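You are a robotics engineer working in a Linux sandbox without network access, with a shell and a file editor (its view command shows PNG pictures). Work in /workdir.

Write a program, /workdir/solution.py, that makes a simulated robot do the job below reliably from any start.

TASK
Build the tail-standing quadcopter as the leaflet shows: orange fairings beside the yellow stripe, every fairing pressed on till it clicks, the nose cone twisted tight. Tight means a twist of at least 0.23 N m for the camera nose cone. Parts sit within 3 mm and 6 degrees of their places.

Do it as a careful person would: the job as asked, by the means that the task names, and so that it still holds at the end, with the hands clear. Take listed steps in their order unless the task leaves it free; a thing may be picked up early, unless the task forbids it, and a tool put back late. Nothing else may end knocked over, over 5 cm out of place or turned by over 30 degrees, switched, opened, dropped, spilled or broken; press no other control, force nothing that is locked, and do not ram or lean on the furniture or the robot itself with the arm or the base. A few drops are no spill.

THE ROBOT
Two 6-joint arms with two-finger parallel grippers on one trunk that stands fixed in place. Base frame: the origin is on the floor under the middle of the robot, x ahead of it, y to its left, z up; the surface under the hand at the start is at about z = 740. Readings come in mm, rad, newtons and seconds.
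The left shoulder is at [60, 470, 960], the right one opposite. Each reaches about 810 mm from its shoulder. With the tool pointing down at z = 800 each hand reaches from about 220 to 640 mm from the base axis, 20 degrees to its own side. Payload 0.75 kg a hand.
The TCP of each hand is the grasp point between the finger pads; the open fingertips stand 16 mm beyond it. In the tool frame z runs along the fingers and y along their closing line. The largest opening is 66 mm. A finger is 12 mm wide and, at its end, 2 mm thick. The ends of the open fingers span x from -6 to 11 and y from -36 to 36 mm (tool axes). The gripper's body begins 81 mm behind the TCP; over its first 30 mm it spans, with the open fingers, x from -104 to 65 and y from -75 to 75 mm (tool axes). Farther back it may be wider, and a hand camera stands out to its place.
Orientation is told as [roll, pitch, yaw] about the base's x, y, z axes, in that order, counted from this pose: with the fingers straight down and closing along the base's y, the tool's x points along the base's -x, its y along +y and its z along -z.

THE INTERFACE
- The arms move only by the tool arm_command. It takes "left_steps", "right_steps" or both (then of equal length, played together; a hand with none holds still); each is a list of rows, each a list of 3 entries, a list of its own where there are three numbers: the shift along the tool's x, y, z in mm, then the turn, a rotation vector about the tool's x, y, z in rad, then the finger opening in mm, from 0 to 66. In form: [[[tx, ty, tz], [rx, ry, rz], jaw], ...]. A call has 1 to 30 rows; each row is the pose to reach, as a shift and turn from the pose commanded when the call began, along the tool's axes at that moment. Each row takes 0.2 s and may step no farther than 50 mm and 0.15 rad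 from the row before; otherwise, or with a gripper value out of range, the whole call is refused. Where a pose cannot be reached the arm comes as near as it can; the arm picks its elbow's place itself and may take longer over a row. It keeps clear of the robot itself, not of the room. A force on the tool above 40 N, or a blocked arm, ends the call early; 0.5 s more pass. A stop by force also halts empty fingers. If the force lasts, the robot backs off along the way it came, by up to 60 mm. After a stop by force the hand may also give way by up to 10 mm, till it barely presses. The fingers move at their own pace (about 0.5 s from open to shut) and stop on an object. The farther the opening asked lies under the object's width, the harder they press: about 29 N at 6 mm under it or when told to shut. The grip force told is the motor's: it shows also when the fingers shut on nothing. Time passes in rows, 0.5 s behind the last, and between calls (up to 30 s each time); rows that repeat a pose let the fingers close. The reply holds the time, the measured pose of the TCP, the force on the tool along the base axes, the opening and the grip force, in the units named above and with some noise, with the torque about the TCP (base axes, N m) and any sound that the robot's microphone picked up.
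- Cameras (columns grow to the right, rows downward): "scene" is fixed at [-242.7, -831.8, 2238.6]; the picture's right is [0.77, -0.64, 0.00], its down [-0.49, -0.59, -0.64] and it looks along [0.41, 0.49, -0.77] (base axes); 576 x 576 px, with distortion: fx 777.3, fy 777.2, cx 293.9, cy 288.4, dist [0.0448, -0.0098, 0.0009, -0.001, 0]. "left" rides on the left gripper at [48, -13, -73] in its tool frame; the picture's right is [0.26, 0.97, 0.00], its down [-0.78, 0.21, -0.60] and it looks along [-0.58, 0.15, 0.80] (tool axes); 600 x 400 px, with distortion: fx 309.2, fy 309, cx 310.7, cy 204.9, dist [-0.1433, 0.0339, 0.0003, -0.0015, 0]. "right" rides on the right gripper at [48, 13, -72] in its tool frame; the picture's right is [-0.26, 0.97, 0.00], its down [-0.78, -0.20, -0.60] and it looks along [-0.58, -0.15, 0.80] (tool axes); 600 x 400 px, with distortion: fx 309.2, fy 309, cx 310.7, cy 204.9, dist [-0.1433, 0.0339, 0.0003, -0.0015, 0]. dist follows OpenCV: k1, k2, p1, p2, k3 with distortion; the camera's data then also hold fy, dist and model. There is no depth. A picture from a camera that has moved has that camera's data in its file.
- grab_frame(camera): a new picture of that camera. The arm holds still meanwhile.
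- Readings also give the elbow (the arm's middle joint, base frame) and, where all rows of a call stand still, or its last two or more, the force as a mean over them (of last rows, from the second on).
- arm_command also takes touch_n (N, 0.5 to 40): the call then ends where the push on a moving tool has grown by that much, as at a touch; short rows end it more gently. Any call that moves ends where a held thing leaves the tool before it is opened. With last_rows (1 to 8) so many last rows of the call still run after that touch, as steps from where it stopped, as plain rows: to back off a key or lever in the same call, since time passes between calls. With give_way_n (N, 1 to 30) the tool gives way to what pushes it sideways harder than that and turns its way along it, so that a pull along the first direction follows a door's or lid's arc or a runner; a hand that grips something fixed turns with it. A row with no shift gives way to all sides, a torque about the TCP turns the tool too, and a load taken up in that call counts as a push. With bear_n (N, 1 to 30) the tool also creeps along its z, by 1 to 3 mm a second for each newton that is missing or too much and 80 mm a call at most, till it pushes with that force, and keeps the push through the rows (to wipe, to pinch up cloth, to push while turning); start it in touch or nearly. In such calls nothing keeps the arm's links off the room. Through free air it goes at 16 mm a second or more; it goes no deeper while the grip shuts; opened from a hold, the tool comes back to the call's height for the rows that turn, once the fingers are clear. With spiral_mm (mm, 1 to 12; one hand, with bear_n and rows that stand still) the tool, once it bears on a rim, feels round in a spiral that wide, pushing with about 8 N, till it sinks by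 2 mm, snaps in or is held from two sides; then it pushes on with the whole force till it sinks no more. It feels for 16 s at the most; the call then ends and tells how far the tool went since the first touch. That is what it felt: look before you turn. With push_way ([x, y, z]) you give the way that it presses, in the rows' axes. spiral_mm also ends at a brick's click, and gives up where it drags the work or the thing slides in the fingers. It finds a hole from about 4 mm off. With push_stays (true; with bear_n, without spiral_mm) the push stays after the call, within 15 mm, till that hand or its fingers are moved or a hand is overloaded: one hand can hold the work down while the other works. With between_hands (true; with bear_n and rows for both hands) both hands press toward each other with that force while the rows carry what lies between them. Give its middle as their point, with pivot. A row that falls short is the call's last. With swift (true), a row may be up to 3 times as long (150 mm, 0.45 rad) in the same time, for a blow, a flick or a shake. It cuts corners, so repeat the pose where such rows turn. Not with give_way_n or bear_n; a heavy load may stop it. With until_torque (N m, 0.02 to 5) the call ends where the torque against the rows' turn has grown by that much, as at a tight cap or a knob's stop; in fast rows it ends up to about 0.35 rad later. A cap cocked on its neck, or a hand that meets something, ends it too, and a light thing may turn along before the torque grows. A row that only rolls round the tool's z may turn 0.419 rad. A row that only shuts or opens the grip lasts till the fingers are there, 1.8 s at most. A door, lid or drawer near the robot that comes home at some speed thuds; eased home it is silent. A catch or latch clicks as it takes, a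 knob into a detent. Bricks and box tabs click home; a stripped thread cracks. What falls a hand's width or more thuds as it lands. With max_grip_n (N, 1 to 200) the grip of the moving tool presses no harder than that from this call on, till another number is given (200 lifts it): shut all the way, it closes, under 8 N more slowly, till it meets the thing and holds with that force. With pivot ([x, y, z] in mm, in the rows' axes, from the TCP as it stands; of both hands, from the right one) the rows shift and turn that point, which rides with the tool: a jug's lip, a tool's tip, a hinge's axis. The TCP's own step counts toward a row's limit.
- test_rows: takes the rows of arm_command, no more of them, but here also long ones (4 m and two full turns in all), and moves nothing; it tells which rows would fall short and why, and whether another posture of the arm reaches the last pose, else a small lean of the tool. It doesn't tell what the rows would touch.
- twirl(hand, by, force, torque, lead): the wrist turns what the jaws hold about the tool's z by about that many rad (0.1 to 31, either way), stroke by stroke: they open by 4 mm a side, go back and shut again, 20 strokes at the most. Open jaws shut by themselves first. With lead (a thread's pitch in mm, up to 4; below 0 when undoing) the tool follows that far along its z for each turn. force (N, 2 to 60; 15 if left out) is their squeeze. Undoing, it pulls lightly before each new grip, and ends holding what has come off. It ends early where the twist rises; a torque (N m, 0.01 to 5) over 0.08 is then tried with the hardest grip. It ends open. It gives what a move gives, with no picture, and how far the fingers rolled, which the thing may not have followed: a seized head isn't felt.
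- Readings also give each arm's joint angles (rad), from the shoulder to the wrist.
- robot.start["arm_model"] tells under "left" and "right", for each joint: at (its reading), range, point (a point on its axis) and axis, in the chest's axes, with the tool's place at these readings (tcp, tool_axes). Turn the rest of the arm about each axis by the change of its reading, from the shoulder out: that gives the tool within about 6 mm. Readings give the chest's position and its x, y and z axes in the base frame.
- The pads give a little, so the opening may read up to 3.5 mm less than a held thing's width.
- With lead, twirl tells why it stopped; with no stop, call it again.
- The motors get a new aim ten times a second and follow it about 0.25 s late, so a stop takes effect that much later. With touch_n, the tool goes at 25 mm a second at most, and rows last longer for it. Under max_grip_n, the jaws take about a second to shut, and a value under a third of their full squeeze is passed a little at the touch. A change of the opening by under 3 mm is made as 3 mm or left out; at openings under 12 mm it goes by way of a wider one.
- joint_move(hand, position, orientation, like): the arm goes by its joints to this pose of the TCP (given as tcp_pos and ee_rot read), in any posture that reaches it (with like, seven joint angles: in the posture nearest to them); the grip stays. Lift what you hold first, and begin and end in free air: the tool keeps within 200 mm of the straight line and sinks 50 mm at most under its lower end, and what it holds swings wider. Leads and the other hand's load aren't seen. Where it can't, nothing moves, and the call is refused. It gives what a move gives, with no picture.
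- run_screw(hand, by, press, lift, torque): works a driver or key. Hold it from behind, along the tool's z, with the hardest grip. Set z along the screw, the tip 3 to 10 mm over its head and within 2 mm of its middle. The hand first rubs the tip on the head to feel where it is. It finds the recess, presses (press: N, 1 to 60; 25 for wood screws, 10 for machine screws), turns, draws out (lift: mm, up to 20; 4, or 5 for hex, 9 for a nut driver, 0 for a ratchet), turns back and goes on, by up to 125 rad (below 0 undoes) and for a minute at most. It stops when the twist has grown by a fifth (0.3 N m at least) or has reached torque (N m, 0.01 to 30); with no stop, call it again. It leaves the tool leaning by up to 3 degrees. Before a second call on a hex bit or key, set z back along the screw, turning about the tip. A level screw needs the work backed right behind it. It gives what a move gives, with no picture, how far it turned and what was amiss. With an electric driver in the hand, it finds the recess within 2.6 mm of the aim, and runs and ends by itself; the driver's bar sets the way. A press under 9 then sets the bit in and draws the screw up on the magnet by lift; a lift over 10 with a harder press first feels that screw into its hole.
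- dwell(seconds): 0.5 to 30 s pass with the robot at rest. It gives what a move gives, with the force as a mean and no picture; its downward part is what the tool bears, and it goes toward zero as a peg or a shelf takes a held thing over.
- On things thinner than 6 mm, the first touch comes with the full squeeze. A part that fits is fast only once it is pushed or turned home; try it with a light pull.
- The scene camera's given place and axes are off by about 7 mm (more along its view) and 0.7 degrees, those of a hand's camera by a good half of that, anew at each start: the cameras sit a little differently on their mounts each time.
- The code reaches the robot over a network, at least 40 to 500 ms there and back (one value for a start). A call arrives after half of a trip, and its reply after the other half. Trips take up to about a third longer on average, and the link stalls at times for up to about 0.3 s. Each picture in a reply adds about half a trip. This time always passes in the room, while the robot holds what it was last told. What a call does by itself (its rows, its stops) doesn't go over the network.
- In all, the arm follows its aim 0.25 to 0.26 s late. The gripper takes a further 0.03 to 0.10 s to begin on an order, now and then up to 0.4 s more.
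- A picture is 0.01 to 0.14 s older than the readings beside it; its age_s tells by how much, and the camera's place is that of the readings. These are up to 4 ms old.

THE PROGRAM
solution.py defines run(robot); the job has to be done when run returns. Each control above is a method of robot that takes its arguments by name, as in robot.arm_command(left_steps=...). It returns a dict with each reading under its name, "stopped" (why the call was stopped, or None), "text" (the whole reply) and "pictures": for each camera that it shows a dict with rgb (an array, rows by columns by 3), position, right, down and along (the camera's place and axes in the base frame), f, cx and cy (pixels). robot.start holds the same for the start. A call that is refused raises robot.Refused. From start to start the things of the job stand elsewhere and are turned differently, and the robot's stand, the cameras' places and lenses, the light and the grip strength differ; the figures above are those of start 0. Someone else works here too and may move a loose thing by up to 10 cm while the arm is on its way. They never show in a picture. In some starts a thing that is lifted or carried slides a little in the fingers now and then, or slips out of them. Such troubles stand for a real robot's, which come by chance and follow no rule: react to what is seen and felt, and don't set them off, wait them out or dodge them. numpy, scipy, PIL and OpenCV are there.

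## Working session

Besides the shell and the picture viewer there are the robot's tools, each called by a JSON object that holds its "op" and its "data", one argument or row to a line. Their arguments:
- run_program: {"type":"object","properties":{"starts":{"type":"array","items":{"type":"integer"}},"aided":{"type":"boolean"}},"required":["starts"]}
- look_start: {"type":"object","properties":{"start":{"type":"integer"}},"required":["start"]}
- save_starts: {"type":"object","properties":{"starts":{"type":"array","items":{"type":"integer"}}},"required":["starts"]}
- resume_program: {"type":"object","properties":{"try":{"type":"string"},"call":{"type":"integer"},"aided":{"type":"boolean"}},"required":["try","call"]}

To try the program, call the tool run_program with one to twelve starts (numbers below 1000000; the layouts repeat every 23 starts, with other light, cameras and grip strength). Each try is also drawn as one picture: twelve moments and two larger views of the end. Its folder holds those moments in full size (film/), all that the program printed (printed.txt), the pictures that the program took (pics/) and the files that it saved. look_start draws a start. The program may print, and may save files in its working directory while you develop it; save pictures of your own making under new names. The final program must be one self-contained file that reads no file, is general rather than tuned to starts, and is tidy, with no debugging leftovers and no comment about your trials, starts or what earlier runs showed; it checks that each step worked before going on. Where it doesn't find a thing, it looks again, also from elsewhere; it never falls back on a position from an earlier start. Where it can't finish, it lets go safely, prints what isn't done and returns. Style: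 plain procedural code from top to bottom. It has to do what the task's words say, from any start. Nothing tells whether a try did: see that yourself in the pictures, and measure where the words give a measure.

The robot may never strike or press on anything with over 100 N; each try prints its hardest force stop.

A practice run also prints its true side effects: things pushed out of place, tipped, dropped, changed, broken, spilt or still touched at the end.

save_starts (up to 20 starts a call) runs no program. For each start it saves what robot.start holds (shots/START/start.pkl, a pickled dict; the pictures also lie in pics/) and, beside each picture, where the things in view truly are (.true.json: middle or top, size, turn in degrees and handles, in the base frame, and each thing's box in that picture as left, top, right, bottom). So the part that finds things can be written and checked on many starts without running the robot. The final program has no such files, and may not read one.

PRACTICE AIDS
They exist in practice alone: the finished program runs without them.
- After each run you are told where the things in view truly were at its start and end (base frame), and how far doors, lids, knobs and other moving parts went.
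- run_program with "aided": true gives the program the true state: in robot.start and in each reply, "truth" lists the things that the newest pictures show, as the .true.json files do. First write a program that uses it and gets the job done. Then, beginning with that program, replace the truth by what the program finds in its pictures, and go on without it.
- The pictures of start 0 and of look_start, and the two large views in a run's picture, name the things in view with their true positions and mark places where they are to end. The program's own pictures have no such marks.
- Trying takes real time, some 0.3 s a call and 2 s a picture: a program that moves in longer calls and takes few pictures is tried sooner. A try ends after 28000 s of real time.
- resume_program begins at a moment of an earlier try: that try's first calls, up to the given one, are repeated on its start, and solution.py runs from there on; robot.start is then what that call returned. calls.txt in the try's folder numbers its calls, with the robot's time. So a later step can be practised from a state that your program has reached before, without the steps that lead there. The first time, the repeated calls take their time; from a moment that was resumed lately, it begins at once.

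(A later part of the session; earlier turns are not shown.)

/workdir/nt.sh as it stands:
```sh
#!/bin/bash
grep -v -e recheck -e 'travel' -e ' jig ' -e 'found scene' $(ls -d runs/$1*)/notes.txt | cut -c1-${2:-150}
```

{"op": "run_program", "data": {
  "starts": [2,5,6,7,8,9,11,13]
}}

```text
start 2: the program ran to its end; ended at 1501 s after 721 calls; force stops 0; side effects: none; picture: runs/025_start2/film.png
truly, at the start (base frame, mm): wing middle [558.0, 116.0, 772.0], turned 1.0 degrees; wing motor middle [366.0, -72.0, 771.0], turned 15.0 degrees; wing middle [553.0, 206.0, 772.0], turned 18.0 degrees; wing motor middle [380.0, -124.0, 771.0], turned 15.0 degrees; wing middle [455.0, 301.0, 772.0], turned -3.0 degrees; wing motor middle [394.0, -176.0, 771.0], turned 15.0 degrees; wing middle [653.0, 295.0, 772.0], turned 30.0 degrees; wing motor middle [408.0, -228.0, 771.0], turned 15.0 degrees; blue battery middle [652.0, -194.0, 777.0], turned -31.0 degrees; white fairing middle [512.0, -179.0, 761.0], turned -35.0 degrees; white fairing middle [487.0, -312.0, 761.0], turned 13.0 degrees; orange fairing middle [610.0, -89.0, 761.0], turned -12.0 degrees; orange fairing middle [507.0, -242.0, 761.0], turned 9.0 degrees; camera nose cone middle [698.0, -263.0, 778.0], turned -80.0 degrees; motor stand middle [387.0, -150.0, 759.0], turned -75.0 degrees; striped fuselage middle [525.0, 0.0, 812.0], turned -90.0 degrees
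truly, at the end (base frame, mm): wing middle [482.0, -45.0, 838.0], turned -134.0 degrees; wing motor middle [590.0, -63.0, 811.0], turned -21.0 degrees; wing middle [571.0, 44.0, 838.0], turned 44.0 degrees; wing middle [482.0, 45.0, 838.0], turned 134.0 degrees; wing middle [570.0, -44.0, 838.0], turned -44.0 degrees; wing motor middle [463.0, -64.0, 811.0], turned -45.0 degrees; blue battery middle [296.0, 55.0, 777.0], turned 28.0 degrees; white fairing middle [590.0, 63.0, 839.0], turned -38.0 degrees; white fairing middle [590.0, -63.0, 839.0], turned 10.0 degrees; orange fairing middle [610.0, -89.0, 761.0], turned -12.0 degrees; orange fairing middle [463.0, 64.0, 839.0], turned 80.0 degrees; camera nose cone middle [698.0, -263.0, 778.0], turned -80.0 degrees; striped fuselage middle [526.0, 0.0, 812.0], turned -90.0 degrees; motor stand middle [387.0, -149.0, 759.0], turned -75.0 degrees; leaflet middle [856.0, 42.0, 873.0], turned -87.0 degrees
late 3
real 1733 {'joint_move': 1, 'arm_command': 1428, 'grab_frame': 210, 'dwell': 29}

start 5: the program ran to its end; ended at 1501 s after 699 calls; force stops 0; side effects: none; picture: runs/025_start5/film.png
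truly, at the start (base frame, mm): wing middle [620.0, 151.0, 772.0], turned -18.0 degrees; wing motor middle [348.0, -184.0, 771.0], turned 29.0 degrees; wing middle [609.0, 235.0, 772.0], turned 4.0 degrees; wing motor middle [374.0, -232.0, 771.0], turned 29.0 degrees; wing middle [501.0, 263.0, 772.0], turned 11.0 degrees; wing motor middle [401.0, -279.0, 771.0], turned 29.0 degrees; wing middle [538.0, 354.0, 772.0], turned 2.0 degrees; wing motor middle [427.0, -326.0, 771.0], turned 29.0 degrees; blue battery middle [682.0, -186.0, 777.0], turned -64.0 degrees; white fairing middle [522.0, -156.0, 761.0], turned -19.0 degrees; white fairing middle [634.0, -365.0, 761.0], turned 27.0 degrees; orange fairing middle [618.0, -174.0, 761.0], turned -27.0 degrees; orange fairing middle [584.0, -258.0, 761.0], turned 24.0 degrees; camera nose cone middle [692.0, -262.0, 778.0], turned -86.0 degrees; motor stand middle [388.0, -255.0, 759.0], turned -61.0 degrees; striped fuselage middle [525.0, 0.0, 812.0], turned -90.0 degrees
truly, at the end (base frame, mm): wing middle [480.0, -44.0, 838.0], turned -136.0 degrees; wing motor middle [589.0, 63.0, 811.0], turned -13.0 degrees; wing middle [569.0, -45.0, 838.0], turned -46.0 degrees; wing motor middle [460.0, -63.0, 811.0], turned -64.0 degrees; wing middle [570.0, 44.0, 838.0], turned 45.0 degrees; wing middle [481.0, 44.0, 838.0], turned 136.0 degrees; wing motor middle [588.0, -65.0, 811.0], turned 38.0 degrees; blue battery middle [682.0, -186.0, 777.0], turned -64.0 degrees; white fairing middle [565.0, 181.0, 761.0], turned 25.0 degrees; white fairing middle [565.0, 299.0, 761.0], turned -114.0 degrees; orange fairing middle [618.0, -174.0, 761.0], turned -27.0 degrees; orange fairing middle [584.0, -258.0,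 761.0], turned 24.0 degrees; camera nose cone middle [692.0, -262.0, 778.0], turned -86.0 degrees; striped fuselage middle [525.0, 0.0, 812.0], turned -90.0 degrees; leaflet middle [811.0, 161.0, 873.0], turned -94.0 degrees; motor stand middle [387.0, -254.0, 759.0], turned -61.0 degrees
late 6
real 1898 {'joint_move': 2, 'arm_command': 1598, 'grab_frame': 202, 'dwell': 26}

start 6: the program ran to its end; ended at 1335 s after 620 calls; force stops 0; side effects: none; picture: runs/025_start6/film.png
truly, at the start (base frame, mm): wing middle [440.0, 158.0, 772.0], turned -28.0 degrees; wing motor middle [366.0, -152.0, 771.0], turned 20.0 degrees; wing middle [437.0, 233.0, 772.0], turned -1.0 degrees; wing motor middle [384.0, -202.0, 771.0], turned 20.0 degrees; wing middle [554.0, 243.0, 772.0], turned -9.0 degrees; wing motor middle [403.0, -253.0, 771.0], turned 20.0 degrees; wing middle [543.0, 391.0, 772.0], turned 28.0 degrees; wing motor middle [422.0, -304.0, 771.0], turned 20.0 degrees; blue battery middle [680.0, -55.0, 777.0], turned -67.0 degrees; white fairing middle [569.0, -222.0, 761.0], turned 29.0 degrees; white fairing middle [500.0, -263.0, 761.0], turned -18.0 degrees; orange fairing middle [633.0, -112.0, 761.0], turned 31.0 degrees; orange fairing middle [585.0, -321.0, 761.0], turned 37.0 degrees; camera nose cone middle [678.0, -189.0, 778.0], turned -73.0 degrees; striped fuselage middle [525.0, 0.0, 812.0], turned -90.0 degrees
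truly, at the end (base frame, mm): wing middle [569.0, 44.0, 838.0], turned 45.0 degrees; wing motor middle [589.0, 63.0, 811.0], turned 37.0 degrees; wing middle [481.0, 45.0, 838.0], turned 135.0 degrees; wing motor middle [588.0, -64.0, 811.0], turned 126.0 degrees; wing middle [480.0, -44.0, 838.0], turned -136.0 degrees; wing motor middle [462.0, 64.0, 811.0], turned 46.0 degrees; wing middle [569.0, -44.0, 838.0], turned -46.0 degrees; wing motor middle [461.0, -63.0, 811.0], turned 105.0 degrees; white fairing middle [588.0, -64.0, 839.0], turned 131.0 degrees; white fairing middle [589.0, 64.0, 839.0], turned -31.0 degrees; orange fairing middle [461.0, -63.0, 839.0], turned 55.0 degrees; orange fairing middle [462.0, 64.0, 839.0], turned 69.0 degrees; camera nose cone middle [525.0, 0.0, 909.0], turned -90.0 degrees
undone ([('bay', 0)], True)
real 1510 {'joint_move': 2, 'arm_command': 1255, 'grab_frame': 178, 'dwell': 21}

start 7: the program ran to its end; ended at 1501 s after 748 calls; force stops 0; side effects: ts pack is still touched; picture: runs/025_start7/film.png
truly, at the start (base frame, mm): wing middle [568.0, 129.0, 772.0], turned -24.0 degrees; wing motor middle [452.0, -129.0, 771.0], turned -22.0 degrees; wing middle [428.0, 209.0, 772.0], turned -9.0 degrees; wing motor middle [432.0, -179.0, 771.0], turned -22.0 degrees; wing middle [430.0, 287.0, 772.0], turned 19.0 degrees; wing motor middle [412.0, -229.0, 771.0], turned -22.0 degrees; wing middle [599.0, 374.0, 772.0], turned -7.0 degrees; wing motor middle [391.0, -279.0, 771.0], turned -22.0 degrees; blue battery middle [662.0, -153.0, 777.0], turned -15.0 degrees; white fairing middle [528.0, -246.0, 761.0], turned -4.0 degrees; white fairing middle [498.0, -364.0, 761.0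], turned -8.0 degrees; orange fairing middle [574.0, -153.0, 761.0], turned -2.0 degrees; orange fairing middle [536.0, -302.0, 761.0], turned 15.0 degrees; camera nose cone middle [649.0, -291.0, 778.0], turned -70.0 degrees; motor stand middle [422.0, -204.0, 759.0], turned -112.0 degrees; striped fuselage middle [525.0, 0.0, 812.0], turned -90.0 degrees
truly, at the end (base frame, mm): wing middle [481.0, -44.0, 838.0], turned -135.0 degrees; wing motor middle [589.0, 63.0, 811.0], turned -72.0 degrees; wing middle [570.0, -44.0, 838.0], turned -45.0 degrees; wing motor middle [588.0, -63.0, 811.0], turned 135.0 degrees; wing middle [570.0, 44.0, 838.0], turned 45.0 degrees; wing motor middle [392.0, -107.0, 763.0], turned -3.0 degrees; wing middle [481.0, 44.0, 838.0], turned 135.0 degrees; wing motor middle [529.0, -166.0, 753.0], turned -42.0 degrees; blue battery middle [523.0, -2.0, 914.0], turned -42.0 degrees; white fairing middle [589.0, 63.0, 839.0], turned -40.0 degrees; white fairing middle [589.0, -63.0, 839.0], turned 5.0 degrees; orange fairing middle [578.0, -158.0, 761.0], turned 3.0 degrees; orange fairing middle [536.0, -302.0, 761.0], turned 15.0 degrees; camera nose cone middle [649.0, -291.0, 778.0], turned -70.0 degrees; striped fuselage middle [525.0, 0.0, 811.0], turned -89.0 degrees; motor stand middle [408.0, -199.0, 759.0], turned -105.0 degrees
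late 6
real 1953 {'joint_move': 1, 'arm_command': 1673, 'grab_frame': 186, 'dwell': 21}

start 8: the program ran to its end; ended at 1420 s after 711 calls; force stops 0; side effects: none; picture: runs/025_start8/film.png
truly, at the start (base frame, mm): wing middle [437.0, 128.0, 772.0], turned -13.0 degrees; wing motor middle [417.0, -146.0, 771.0], turned -2.0 degrees; wing middle [521.0, 229.0, 772.0], turned -21.0 degrees; wing motor middle [415.0, -200.0, 771.0], turned -2.0 degrees; wing middle [446.0, 296.0, 772.0], turned 2.0 degrees; wing motor middle [413.0, -254.0, 771.0], turned -2.0 degrees; wing middle [526.0, 404.0, 772.0], turned -10.0 degrees; wing motor middle [411.0, -308.0, 771.0], turned -2.0 degrees; blue battery middle [641.0, -121.0, 777.0], turned -55.0 degrees; white fairing middle [605.0, -233.0, 761.0], turned -13.0 degrees; white fairing middle [584.0, -405.0, 761.0], turned -28.0 degrees; orange fairing middle [511.0, -179.0, 761.0], turned 30.0 degrees; orange fairing middle [601.0, -327.0, 761.0], turned -30.0 degrees; camera nose cone middle [738.0, -232.0, 778.0], turned -129.0 degrees; striped fuselage middle [525.0, 0.0, 812.0], turned -90.0 degrees; motor stand middle [414.0, -227.0, 759.0], turned -92.0 degrees
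truly, at the end (base frame, mm): wing middle [481.0, 44.0, 838.0], turned 135.0 degrees; wing middle [480.0, -44.0, 838.0], turned -135.0 degrees; wing middle [569.0, -44.0, 838.0], turned -45.0 degrees; wing middle [570.0, 44.0, 838.0], turned 44.0 degrees; wing motor middle [462.0, -63.0, 811.0], turned 96.0 degrees; blue battery middle [525.0, 0.0, 858.0], turned -46.0 degrees; white fairing middle [589.0, 63.0, 839.0], turned 164.0 degrees; white fairing middle [588.0, -64.0, 839.0], turned 8.0 degrees; orange fairing middle [461.0, -64.0, 839.0], turned 65.0 degrees; orange fairing middle [462.0, 64.0, 839.0], turned 90.0 degrees; camera nose cone middle [525.0, 0.0, 909.0], turned -92.0 degrees
undone ([('bay', 0)], True)
real 1746 {'joint_move': 1, 'arm_command': 1453, 'grab_frame': 183, 'dwell': 29}

start 9: the program ran to its end; ended at 1505 s after 752 calls; force stops 0; side effects: none; picture: runs/025_start9/film.png
truly, at the start (base frame, mm): wing middle [547.0, 124.0, 772.0], turned -3.0 degrees; wing motor middle [347.0, -91.0, 771.0], turned 18.0 degrees; wing middle [634.0, 211.0, 772.0], turned -13.0 degrees; wing motor middle [363.0, -142.0, 771.0], turned 18.0 degrees; wing middle [554.0, 297.0, 772.0], turned 14.0 degrees; wing motor middle [380.0, -194.0, 771.0], turned 18.0 degrees; wing middle [516.0, 413.0, 772.0], turned 26.0 degrees; wing motor middle [396.0, -245.0, 771.0], turned 18.0 degrees; blue battery middle [685.0, -176.0, 777.0], turned -63.0 degrees; white fairing middle [470.0, -224.0, 761.0], turned 1.0 degrees; white fairing middle [590.0, -372.0, 761.0], turned 9.0 degrees; orange fairing middle [645.0, -105.0, 761.0], turned 7.0 degrees; orange fairing middle [540.0, -293.0, 761.0], turned 15.0 degrees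; camera nose cone middle [683.0, -249.0, 778.0], turned -107.0 degrees; motor stand middle [371.0, -168.0, 759.0], turned -72.0 degrees; striped fuselage middle [525.0, 0.0, 812.0], turned -90.0 degrees
truly, at the end (base frame, mm): wing middle [481.0, 45.0, 838.0], turned 135.0 degrees; wing middle [481.0, -44.0, 838.0], turned -135.0 degrees; wing motor middle [589.0, 63.0, 811.0], turned -37.0 degrees; wing middle [570.0, 44.0, 838.0], turned 44.0 degrees; wing middle [569.0, -44.0, 838.0], turned -45.0 degrees; white fairing middle [589.0, 63.0, 839.0], turned -91.0 degrees; white fairing middle [588.0, -64.0, 839.0], turned 43.0 degrees; orange fairing middle [462.0, -64.0, 839.0], turned 42.0 degrees; orange fairing middle [462.0, 64.0, 839.0], turned -71.0 degrees; camera nose cone middle [525.0, 0.0, 909.0], turned -90.0 degrees
undone ([('bay', 0)], True)
real 1876 {'joint_move': 1, 'arm_command': 1601, 'grab_frame': 191, 'dwell': 24}

start 11: the program ran to its end; ended at 1289 s after 694 calls; force stops 0; side effects: none; picture: runs/025_start11/film.png
truly, at the start (base frame, mm): wing middle [521.0, 138.0, 772.0], turned -27.0 degrees; wing motor middle [466.0, -140.0, 771.0], turned 6.0 degrees; wing middle [490.0, 229.0, 772.0], turned -7.0 degrees; wing motor middle [472.0, -194.0, 771.0], turned 6.0 degrees; wing middle [511.0, 310.0, 772.0], turned -7.0 degrees; wing motor middle [478.0, -248.0, 771.0], turned 6.0 degrees; wing middle [561.0, 397.0, 772.0], turned -10.0 degrees; wing motor middle [484.0, -301.0, 771.0], turned 6.0 degrees; blue battery middle [674.0, -160.0, 777.0], turned -42.0 degrees; white fairing middle [595.0, -237.0, 761.0], turned 22.0 degrees; white fairing middle [651.0, -359.0, 761.0], turned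 -31.0 degrees; orange fairing middle [607.0, -154.0, 761.0], turned -22.0 degrees; orange fairing middle [555.0, -311.0, 761.0], turned -17.0 degrees; camera nose cone middle [668.0, -280.0, 778.0], turned -87.0 degrees; striped fuselage middle [525.0, 0.0, 812.0], turned -90.0 degrees; motor stand middle [475.0, -221.0, 759.0], turned -84.0 degrees
truly, at the end (base frame, mm): wing middle [570.0, 43.0, 838.0], turned 44.0 degrees; wing middle [569.0, -44.0, 838.0], turned -44.0 degrees; wing middle [481.0, 45.0, 838.0], turned 134.0 degrees; wing motor middle [462.0, 64.0, 811.0], turned 49.0 degrees; wing middle [481.0, -45.0, 838.0], turned -135.0 degrees; wing motor middle [462.0, -64.0, 811.0], turned -34.0 degrees; white fairing middle [589.0, 63.0, 839.0], turned 170.0 degrees; white fairing middle [589.0, -63.0, 839.0], turned 5.0 degrees; orange fairing middle [462.0, -64.0, 839.0], turned 34.0 degrees; orange fairing middle [462.0, 64.0, 839.0], turned -122.0 degrees; camera nose cone middle [525.0, 0.0, 909.0], turned -92.0 degrees
undone ([('bay', 0)], True)
real 1537 {'joint_move': 0, 'arm_command': 1296, 'grab_frame': 165, 'dwell': 20}

start 13: the program ran to its end; ended at 1231 s after 615 calls; force stops 0; side effects: none; picture: runs/025_start13/film.png
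truly, at the start (base frame, mm): wing middle [493.0, 153.0, 772.0], turned -12.0 degrees; wing motor middle [445.0, -209.0, 771.0], turned 17.0 degrees; wing middle [628.0, 124.0, 772.0], turned -31.0 degrees; wing motor middle [461.0, -261.0, 771.0], turned 17.0 degrees; wing middle [419.0, 246.0, 772.0], turned 18.0 degrees; wing motor middle [476.0, -312.0, 771.0], turned 17.0 degrees; wing middle [426.0, 380.0, 772.0], turned 2.0 degrees; wing motor middle [492.0, -364.0, 771.0], turned 17.0 degrees; blue battery middle [645.0, -152.0, 777.0], turned -73.0 degrees; white fairing middle [478.0, -132.0, 761.0], turned 23.0 degrees; white fairing middle [656.0, -367.0, 761.0], turned -23.0 degrees; orange fairing middle [577.0, -169.0, 761.0], turned 14.0 degrees; orange fairing middle [564.0, -297.0, 761.0], turned 4.0 degrees; camera nose cone middle [639.0, -279.0, 778.0], turned -89.0 degrees; striped fuselage middle [525.0, 0.0, 812.0], turned -90.0 degrees
truly, at the end (base frame, mm): wing middle [569.0, -45.0, 838.0], turned -45.0 degrees; wing middle [481.0, 45.0, 838.0], turned 134.0 degrees; wing middle [570.0, 44.0, 838.0], turned 45.0 degrees; wing motor middle [589.0, 63.0, 811.0], turned -40.0 degrees; wing middle [357.0, 116.0, 753.0], turned -21.0 degrees; wing motor middle [492.0, -364.0, 771.0], turned 17.0 degrees; white fairing middle [588.0, -64.0, 839.0], turned 27.0 degrees; white fairing middle [589.0, 64.0, 839.0], turned 164.0 degrees; orange fairing middle [577.0, -169.0, 761.0], turned 14.0 degrees; orange fairing middle [462.0, 65.0, 839.0], turned -100.0 degrees; camera nose cone middle [525.0, 0.0, 909.0], turned -89.0 degrees
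undone ([('slot', 2), ('bay', 0)], True)
real 1407 {'joint_move': 2, 'arm_command': 1175, 'grab_frame': 160, 'dwell': 18}
```

```bash
cd /workdir; for d in runs/025_*; do echo "== $d"; grep -e LOST -e '!!' -e SKIP -e 'not place' -e 'no station' -e replan -e stroke $d/notes.txt | grep -v 'heard: snap' | cut -c1-120 | head -14; done
```

```text
== runs/025_start11
224 not placeable
407 not placeable
428 not placeable
609 SKIP (battery,(bay,0))
670 stroke left 0.20 26.06 131.82
692 stroke right 0.73 129.26 131.15
== runs/025_start13
219 SKIP (wing,(slot,2))
485 !! stopped in row 4 (right hand): the held thing left the tool; the commanded pose is now the measured one 
485 LOST battery [639.1 -161.9 906.7]
528 SKIP (battery,(bay,0))
579 stroke left 0.18 -165.63 131.76
600 stroke left 0.72 0.72 130.81
613 stroke left 0.93 -113.32 130.26
== runs/025_start2
370 not placeable
391 not placeable
412 not placeable
435 not placeable
457 not placeable
503 not placeable
524 not placeable
544 not placeable
564 not placeable
629 not placeable
706 replan orange [-0.20 0.6 -0.05 -0.00 -0.00 0.00]
717 replan orange [0.08 0.9 -0.07 0.00 0.00 -0.00]
== runs/025_start5
319 !! stopped in row 3 (right hand): the held thing left the tool; the commanded pose is now the measured one 
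485 not placeable
508 not placeable
531 not placeable
555 not placeable
578 not placeable
600 not placeable
640 not placeable
664 not placeable
688 not placeable
== runs/025_start6
362 not placeable
544 SKIP (battery,(bay,0))
597 stroke right 0.19 30.14 131.89
619 stroke right 0.84 -65.26 131.42
== runs/025_start7
500 LOST motor [596.0 -69.5 872.6]
546 not placeable
617 SKIP (motor,(ring,1))
624 SKIP (motor,(ring,2))
== runs/025_start8
155 not placeable
394 no station
394 no station
394 no station
394 LOST white [299.5 -189.5 822.6]
412 not placeable
490 not placeable
602 SKIP (battery,(bay,0))
605 replan cone [-0.4 -0.04 0.03 0.00 0.00 -0.7]
611 replan cone [-1.0 -0.3 0.04 -0.00 0.00 -0.3]
615 replan cone [0.6 0.3 -0.3 0.00 0.00 0.5]
619 replan cone [0.4 -0.5 0.06 0.00 0.00 -0.19]
689 stroke right 0.18 30.18 132.15
709 stroke right 0.83 -3.88 131.50
== runs/025_start9
426 not placeable
446 not placeable
468 not placeable
679 SKIP (battery,(bay,0))
732 stroke left 0.18 20.95 131.66
751 stroke left 0.76 1.04 130.54
```

```bash
cd /workdir; ./nt.sh 025_start2 120 | sed -n '/^35[0-9] MOVE/,/^460/p' | head -50; echo; ./nt.sh 025_start13 120 | sed -n '/^1[78][0-9] MOVE/,/SKIP/p'; echo;  ./nt.sh 025_start8 120 | sed -n '/^3[78][0-9] MOVE/,/^41[0-9] /p'
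```

```text
358 MOVE white left (cap,0) 0.61 40.00
366 hover 2 [-0.8 0.21 -0.16]
367 gripped white left 33.80 33.00
370 held white [0.3 0.6 0.22 0.01 -0.01 -0.00] 0.93 60.24
370 seated motor (ring,0) [1.0 -2.0 -0.3 2.8] 0.65 0.94 0.33
370 not placeable
373 held white [-0.08 0.7 -3.1 0.03 0.00 -0.00] 0.78 52.84
380 CP 6 open 837.50
380 MOVE white left (cap,0) 1.18 40.00
387 hover 2 [-0.16 -1.0 -0.07]
388 gripped white left 33.10 32.60
391 held white [0.22 0.6 1.0 0.01 -0.01 -0.00] 0.89 57.90
391 seated motor (ring,0) [0.8 -1.9 -0.11 2.8] 0.55 0.92 0.34
391 not placeable
394 held white [0.06 -0.08 -0.08 -0.02 -0.00 0.00] 0.76 49.71
401 CP 6 open 881.40
401 MOVE white left (cap,0) 1.61 40.00
408 hover 2 [-0.11 -0.4 0.22]
409 gripped white left 33.10 33.00
412 held white [0.3 0.3 0.8 0.01 -0.02 -0.00] 0.93 60.53
412 seated motor (ring,0) [1.0 -1.7 -0.24 2.8] 0.59 0.94 0.34
412 not placeable
415 held white [0.06 -0.01 -0.18 -0.01 -0.00 0.00] 0.77 50.13
422 CP 6 open 925.40
422 MOVE white left (cap,0) 2.10 40.00
431 hover 4 [-0.9 -0.5 -0.3]
432 gripped white left 33.10 32.80
435 held white [0.08 0.5 -0.12 0.01 -0.00 0.00] 0.94 60.88
435 seated motor (ring,0) [1.2 -1.9 -0.5 2.8] 0.65 0.93 0.33
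435 not placeable
438 held white [0.04 -0.06 -0.23 -0.01 -0.00 0.00] 0.77 48.77
445 CP 6 open 973.50
445 MOVE white left (cap,0) 2.71 40.00
453 hover 3 [0.8 -0.5 0.5]
454 gripped white left 33.10 33.50
457 held white [0.21 0.8 0.8 0.01 -0.01 -0.00] 0.94 60.87
457 seated motor (ring,0) [1.0 -2.0 -0.4 2.8] 0.65 0.93 0.34
457 not placeable
460 held white [-0.04 -0.07 -2.7 -0.01 0.00 0.00] 0.80 52.51

183 MOVE wing left (slot,1) 0.25 20.00
189 hover 1 [-0.7 -0.6 -0.17]
190 gripped wing left 11.60 22.20
193 held wing [0.5 -0.4 0.07 -0.00 0.00 0.00] 0.68 147.14
193 fuselage [0.6 0.3 0.3] 0.83 193.55
198 hover 4 [-0.4 0.3 0.4]
201 held wing [-0.06 0.00 0.02 0.00 0.00 0.00] 0.66 143.62
201 fuselage [0.5 0.5 0.18] 0.98 146.97
201 probe (slot,1) 0 [-0.05 -0.3 57.5] [1.0 -1.6 3.8]
207 release (slot,1) 0.21
210 seated wing (slot,1) [0.6 -0.14 0.08 0.00] 0.50 0.81 0.63
211 CP 11 open 460.30
219 SKIP (wing,(slot,2))

383 MOVE white right (table,(295,-180,0.00)) 3.29 12.00
389 hover 1 [0.08 -0.4 0.01]
390 gripped white right 33.80 32.60
394 held white [0.3 -1.3 21.7 -0.6 -0.7 0.00] 0.72 28.97
394 no station
394 no station
394 no station
394 LOST white [299.5 -189.5 822.6]
397 found right white [299.4 -191.3 740.0] 1.65
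398 CP 6 open 830.20
398 MOVE white left (cap,0) 0.74 40.00
408 hover 4 [0.4 -0.9 0.09]
409 gripped white left 33.20 32.10
412 held white [-0.19 0.02 0.5 0.00 0.01 0.00] 0.86 55.00
```

```bash
cd /workdir && ./nt.sh 025_start7 120 | grep -v -e hover -e fuselage | sed -n '/^2[0-9][0-9] MOVE motor/,/SKIP/p' | head -130
```

```text
226 MOVE motor left (ring,0) 0.89 51.00
229 found left battery [655.7 -154.9 737.9] 0.96
229 seated motor (stand,3) [0.21 -0.5 -0.16 0.00] 0.49 0.99 0.35
231 seated motor (stand,3) [0.9 -0.6 -0.5 -0.00] 0.55 0.97 0.36
235 gripped motor left 12.40 30.80
238 held motor [0.5 1.9 -0.7 0.00 -0.01 -0.00] 0.57 102.74
238 seated wing (slot,0) [0.4 -0.22 -0.08 -0.03] 0.48 0.87 0.81
248 held motor [0.03 0.3 0.03 0.00 -0.01 0.00] 0.50 71.38
248 seated wing (slot,0) [0.8 -0.19 0.20 -0.02] 0.66 0.83 0.67
248 probe (ring,0) 0 [0.19 0.20 15.6] [-3.8 0.9 2.5]
251 release (ring,0) 0.04
254 seated motor (ring,0) [0.03 -0.02 -0.4 -0.5] 0.64 0.97 0.35
255 CP 9 open 533.90
255 MOVE motor right (ring,3) 1.12 40.00
258 seated motor (stand,2) [-0.4 0.03 0.3 0.00] 0.51 1.00 0.34
260 seated motor (stand,2) [-0.03 -0.07 0.02 0.00] 0.44 1.00 0.34
263 gripped motor right 12.40 31.40
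267 held motor [-0.16 -0.3 -0.7 0.01 0.00 -0.00] 0.59 95.72
267 seated wing (slot,3) [0.3 1.1 -1.0 -0.00] 0.63 0.96 0.73
272 held motor [-0.01 1.1 -0.6 0.08 -0.01 -0.00] 0.45 61.61
272 seated wing (slot,3) [-0.7 0.7 -0.9 0.02] 0.48 1.00 0.48
272 probe (ring,3) 0 [2.0 -3.3 15.6] [-2.0 -1.9 2.4]
279 held motor [-0.06 -0.9 0.6 -0.07 0.02 -0.00] 0.49 79.10
279 seated wing (slot,3) [-0.6 -0.5 -0.5 0.06] 0.47 0.96 0.73
279 probe (ring,3) 0 [-1.0 2.1 24.2] [-1.8 -0.5 8.2]
291 held motor [0.05 0.21 0.07 0.00 -0.00 0.00] 0.52 66.87
291 seated wing (slot,3) [-1.4 -0.4 -0.3 0.05] 0.59 1.00 0.46
291 probe (ring,3) 0 [0.3 -0.9 14.0] [-18.5 -9.8 1.1]
295 held motor [0.02 0.5 -0.11 0.02 -0.00 -0.00] 0.57 94.61
295 seated wing (slot,2) [0.9 0.6 0.08 -0.00] 0.53 0.94 0.77
305 held motor [-0.07 -0.22 -0.23 0.01 0.00 -0.00] 0.56 74.96
305 seated wing (slot,2) [0.7 0.3 -0.17 -0.00] 0.68 1.00 0.40
305 probe (ring,2) 0 [0.3 0.6 15.9] [-0.9 -0.10 3.2]
308 release (ring,2) 0.21
311 seated motor (ring,2) [-1.6 1.4 -0.3 -2.3] 0.74 0.98 0.35
312 CP 8 open 647.50
312 MOVE motor right (ring,3) 1.43 46.00
314 seated motor (ring,2) [-1.3 1.8 -0.3 -2.3] 0.71 0.99 0.35
316 seated motor (ring,2) [-1.6 1.0 -0.15 -2.3] 0.73 0.95 0.35
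320 gripped motor right 12.20 31.20
323 held motor [-0.14 0.6 -1.0 0.00 -0.01 -0.00] 0.54 92.14
323 seated wing (slot,3) [-0.6 0.4 -0.7 0.05] 0.62 0.96 0.72
331 held motor [-0.11 -0.05 -0.11 0.01 0.01 -0.00] 0.49 69.09
331 seated wing (slot,3) [-0.3 0.3 -0.08 0.05] 0.48 1.00 0.54
331 probe (ring,3) 0 [0.9 -0.4 15.3] [1.3 0.7 2.8]
335 held motor [-0.08 0.3 -0.02 -0.01 0.01 -0.00] 0.55 94.98
335 seated wing (slot,2) [0.24 0.8 -0.9 -0.02] 0.53 0.86 0.75
342 held motor [-0.03 -0.5 -0.4 0.01 -0.00 0.00] 0.57 79.49
342 seated wing (slot,2) [0.3 0.3 -0.3 -0.03] 0.63 1.00 0.41
342 probe (ring,2) 0 [0.8 -0.3 15.7] [0.3 2.2 4.1]
345 release (ring,2) -0.04
348 seated motor (ring,2) [0.7 1.0 0.17 -2.3] 0.68 0.99 0.34
349 CP 8 open 718.70
349 MOVE motor right (ring,3) 1.54 46.00
351 seated motor (stand,1) [0.22 -0.16 -0.3 -0.00] 0.65 1.00 0.34
353 seated motor (stand,1) [0.03 0.8 0.19 -0.00] 0.52 0.99 0.35
356 gripped motor right 12.40 31.20
360 held motor [0.05 1.3 0.20 0.00 0.00 -0.00] 0.52 88.74
360 seated wing (slot,3) [-0.22 1.1 -0.8 0.05] 0.63 0.96 0.72
369 held motor [-0.05 -0.06 -0.15 0.01 -0.00 0.00] 0.53 74.15
369 seated wing (slot,3) [-0.08 0.9 -0.18 0.06] 0.49 1.00 0.57
369 probe (ring,3) 0 [0.8 -0.04 16.4] [1.4 1.9 2.3]
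373 held motor [0.03 0.18 0.22 -0.01 0.00 -0.00] 0.53 91.85
373 seated wing (slot,3) [-0.4 1.0 -1.0 0.08] 0.60 0.97 0.70
384 held motor [-0.04 -0.11 -0.12 0.01 -0.00 0.00] 0.52 88.73
384 seated wing (slot,3) [-0.4 1.4 -0.23 0.09] 0.51 0.97 0.72
384 probe (ring,3) 0 [1.2 2.0 24.4] [-7.1 -4.1 5.3]
396 held motor [0.07 -0.06 -0.02 -0.00 -0.01 0.00] 0.54 92.18
396 seated wing (slot,3) [0.06 1.2 -0.5 0.06] 0.54 0.94 0.69
396 probe (ring,3) 0 [-0.6 4.8 24.4] [9.7 3.9 6.9]
404 held motor [0.00 0.13 -0.01 0.00 0.00 0.00] 0.46 64.60
404 seated wing (slot,3) [-0.19 1.4 -0.02 0.07] 0.50 1.00 0.55
404 probe (ring,3) 0 [0.9 -0.3 15.1] [1.9 0.5 3.9]
409 held motor [0.03 0.21 -0.20 0.00 0.00 -0.00] 0.58 101.69
416 held motor [-0.08 -0.22 -0.14 0.00 0.00 0.00] 0.47 66.87
416 probe (stand,3) 0 [-0.24 -0.19 16.7] [0.4 1.6 2.7]
419 release (stand,3) 0.29
422 seated motor (stand,3) [0.8 0.13 0.4 0.17] 0.06 0.37 0.34
424 seated motor (stand,3) [-0.7 0.5 0.3 0.17] 0.13 0.68 0.34
426 seated motor (stand,3) [0.4 -0.8 -0.08 0.17] 0.09 0.77 0.34
428 seated motor (stand,3) [0.03 -0.8 -0.11 0.17] 0.06 0.46 0.34
429 CP 8 open 874.30
429 MOVE motor right (ring,3) 1.82 51.00
431 seated motor (stand,1) [1.5 -0.4 0.5 -0.00] 0.10 0.68 0.34
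431 seated motor (stand,0) [-0.02 0.9 0.3 0.00] 0.53 1.00 0.34
433 seated motor (stand,1) [-0.4 -0.3 -0.21 -0.00] 0.05 0.64 0.34
433 seated motor (stand,0) [0.03 1.0 0.24 0.00] 0.42 1.00 0.34
437 gripped motor right 12.60 31.00
441 held motor [0.4 0.7 0.3 0.00 -0.01 -0.00] 0.56 98.53
441 seated wing (slot,3) [-0.4 1.5 -0.8 0.07] 0.61 0.95 0.73
453 held motor [0.8 0.7 -0.02 0.02 -0.02 -0.00] 0.45 62.02
453 seated wing (slot,3) [-0.15 1.4 0.10 0.08] 0.50 1.00 0.55
453 probe (ring,3) 0 [1.3 -1.5 14.3] [2.3 2.0 2.3]
457 held motor [-0.5 -0.5 0.20 -0.02 0.02 0.00] 0.54 95.65
457 seated wing (slot,3) [-0.09 1.0 0.5 0.07] 0.48 0.96 0.73
467 held motor [-0.5 -0.3 -0.3 0.01 0.01 -0.00] 0.48 68.26
467 seated wing (slot,3) [-0.15 1.1 0.3 0.07] 0.52 1.00 0.58
467 probe (ring,3) 0 [0.8 0.17 15.4] [-2.6 -0.5 3.4]
471 held motor [0.11 0.12 0.12 -0.00 0.00 0.00] 0.53 94.01
471 seated wing (slot,3) [-0.6 1.4 -0.8 0.09] 0.60 0.96 0.71
482 held motor [0.01 0.22 0.08 0.00 0.01 -0.00] 0.52 74.17
482 seated wing (slot,3) [-0.3 1.1 0.24 0.08] 0.53 1.00 0.57
482 probe (ring,3) 0 [0.23 -0.08 15.6] [-5.2 -2.4 2.5]
486 held motor [-0.08 -0.3 -0.17 -0.00 -0.01 -0.00] 0.50 89.52
486 seated wing (slot,3) [-0.7 1.3 -0.07 0.09] 0.60 0.98 0.69
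498 held motor [-0.03 0.05 0.03 -0.00 0.00 -0.00] 0.49 71.11
498 seated wing (slot,3) [-0.4 1.0 0.11 0.09] 0.51 1.00 0.59
498 probe (ring,3) 0 [0.6 0.4 15.8] [-3.8 -1.3 2.6]
500 LOST motor [596.0 -69.5 872.6]
503 seated motor (ring,3) [1.5 0.8 0.13 0.00] 0.25 0.98 0.34
505 seated motor (ring,3) [-2.2 1.0 -0.13 0.00] 0.33 1.00 0.34
510 seated motor (ring,3) [-1.4 0.7 -0.8 -0.00] 0.23 0.99 0.21
511 CP 8 open 1043.90
511 MOVE motor right (ring,3) 2.31 51.00
513 seated motor (ring,2) [0.6 0.24 -0.16 -2.3] 0.73 1.00 0.35
515 seated motor (ring,2) [0.5 0.07 -0.13 -2.3] 0.70 0.97 0.35
520 gripped motor right 12.20 30.20
524 held motor [-0.22 0.8 0.18 0.00 -0.00 -0.00] 0.55 96.61
524 seated wing (slot,3) [-0.01 1.0 1.0 0.04] 0.37 0.84 0.73
534 held motor [-1.3 6.2 1.9 0.5 0.08 0.00] 0.54 79.84
534 seated wing (slot,3) [-0.05 0.12 1.2 0.08] 0.31 0.71 0.64
534 probe (ring,3) 0 [17.8 -14.1 30.5] [5.4 -2.8 5.7]
545 held motor [-0.4 2.2 0.15 0.14 0.03 0.00] 0.56 94.86
545 seated wing (slot,3) [0.07 1.0 0.6 0.06] 0.37 0.65 0.57
545 probe (ring,3) 0 [16.2 -6.8 25.5] [-4.6 -8.5 5.1]
546 not placeable
549 held motor [0.12 0.16 -0.19 0.01 -0.00 0.00] 0.46 77.86
549 seated wing (slot,2) [-0.3 0.4 -0.02 -0.01] 0.50 0.91 0.62
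557 held motor [0.13 0.15 -0.08 0.00 0.00 -0.00] 0.64 72.71
557 seated wing (slot,2) [-0.9 1.3 0.20 0.01] 0.69 0.99 0.76
```

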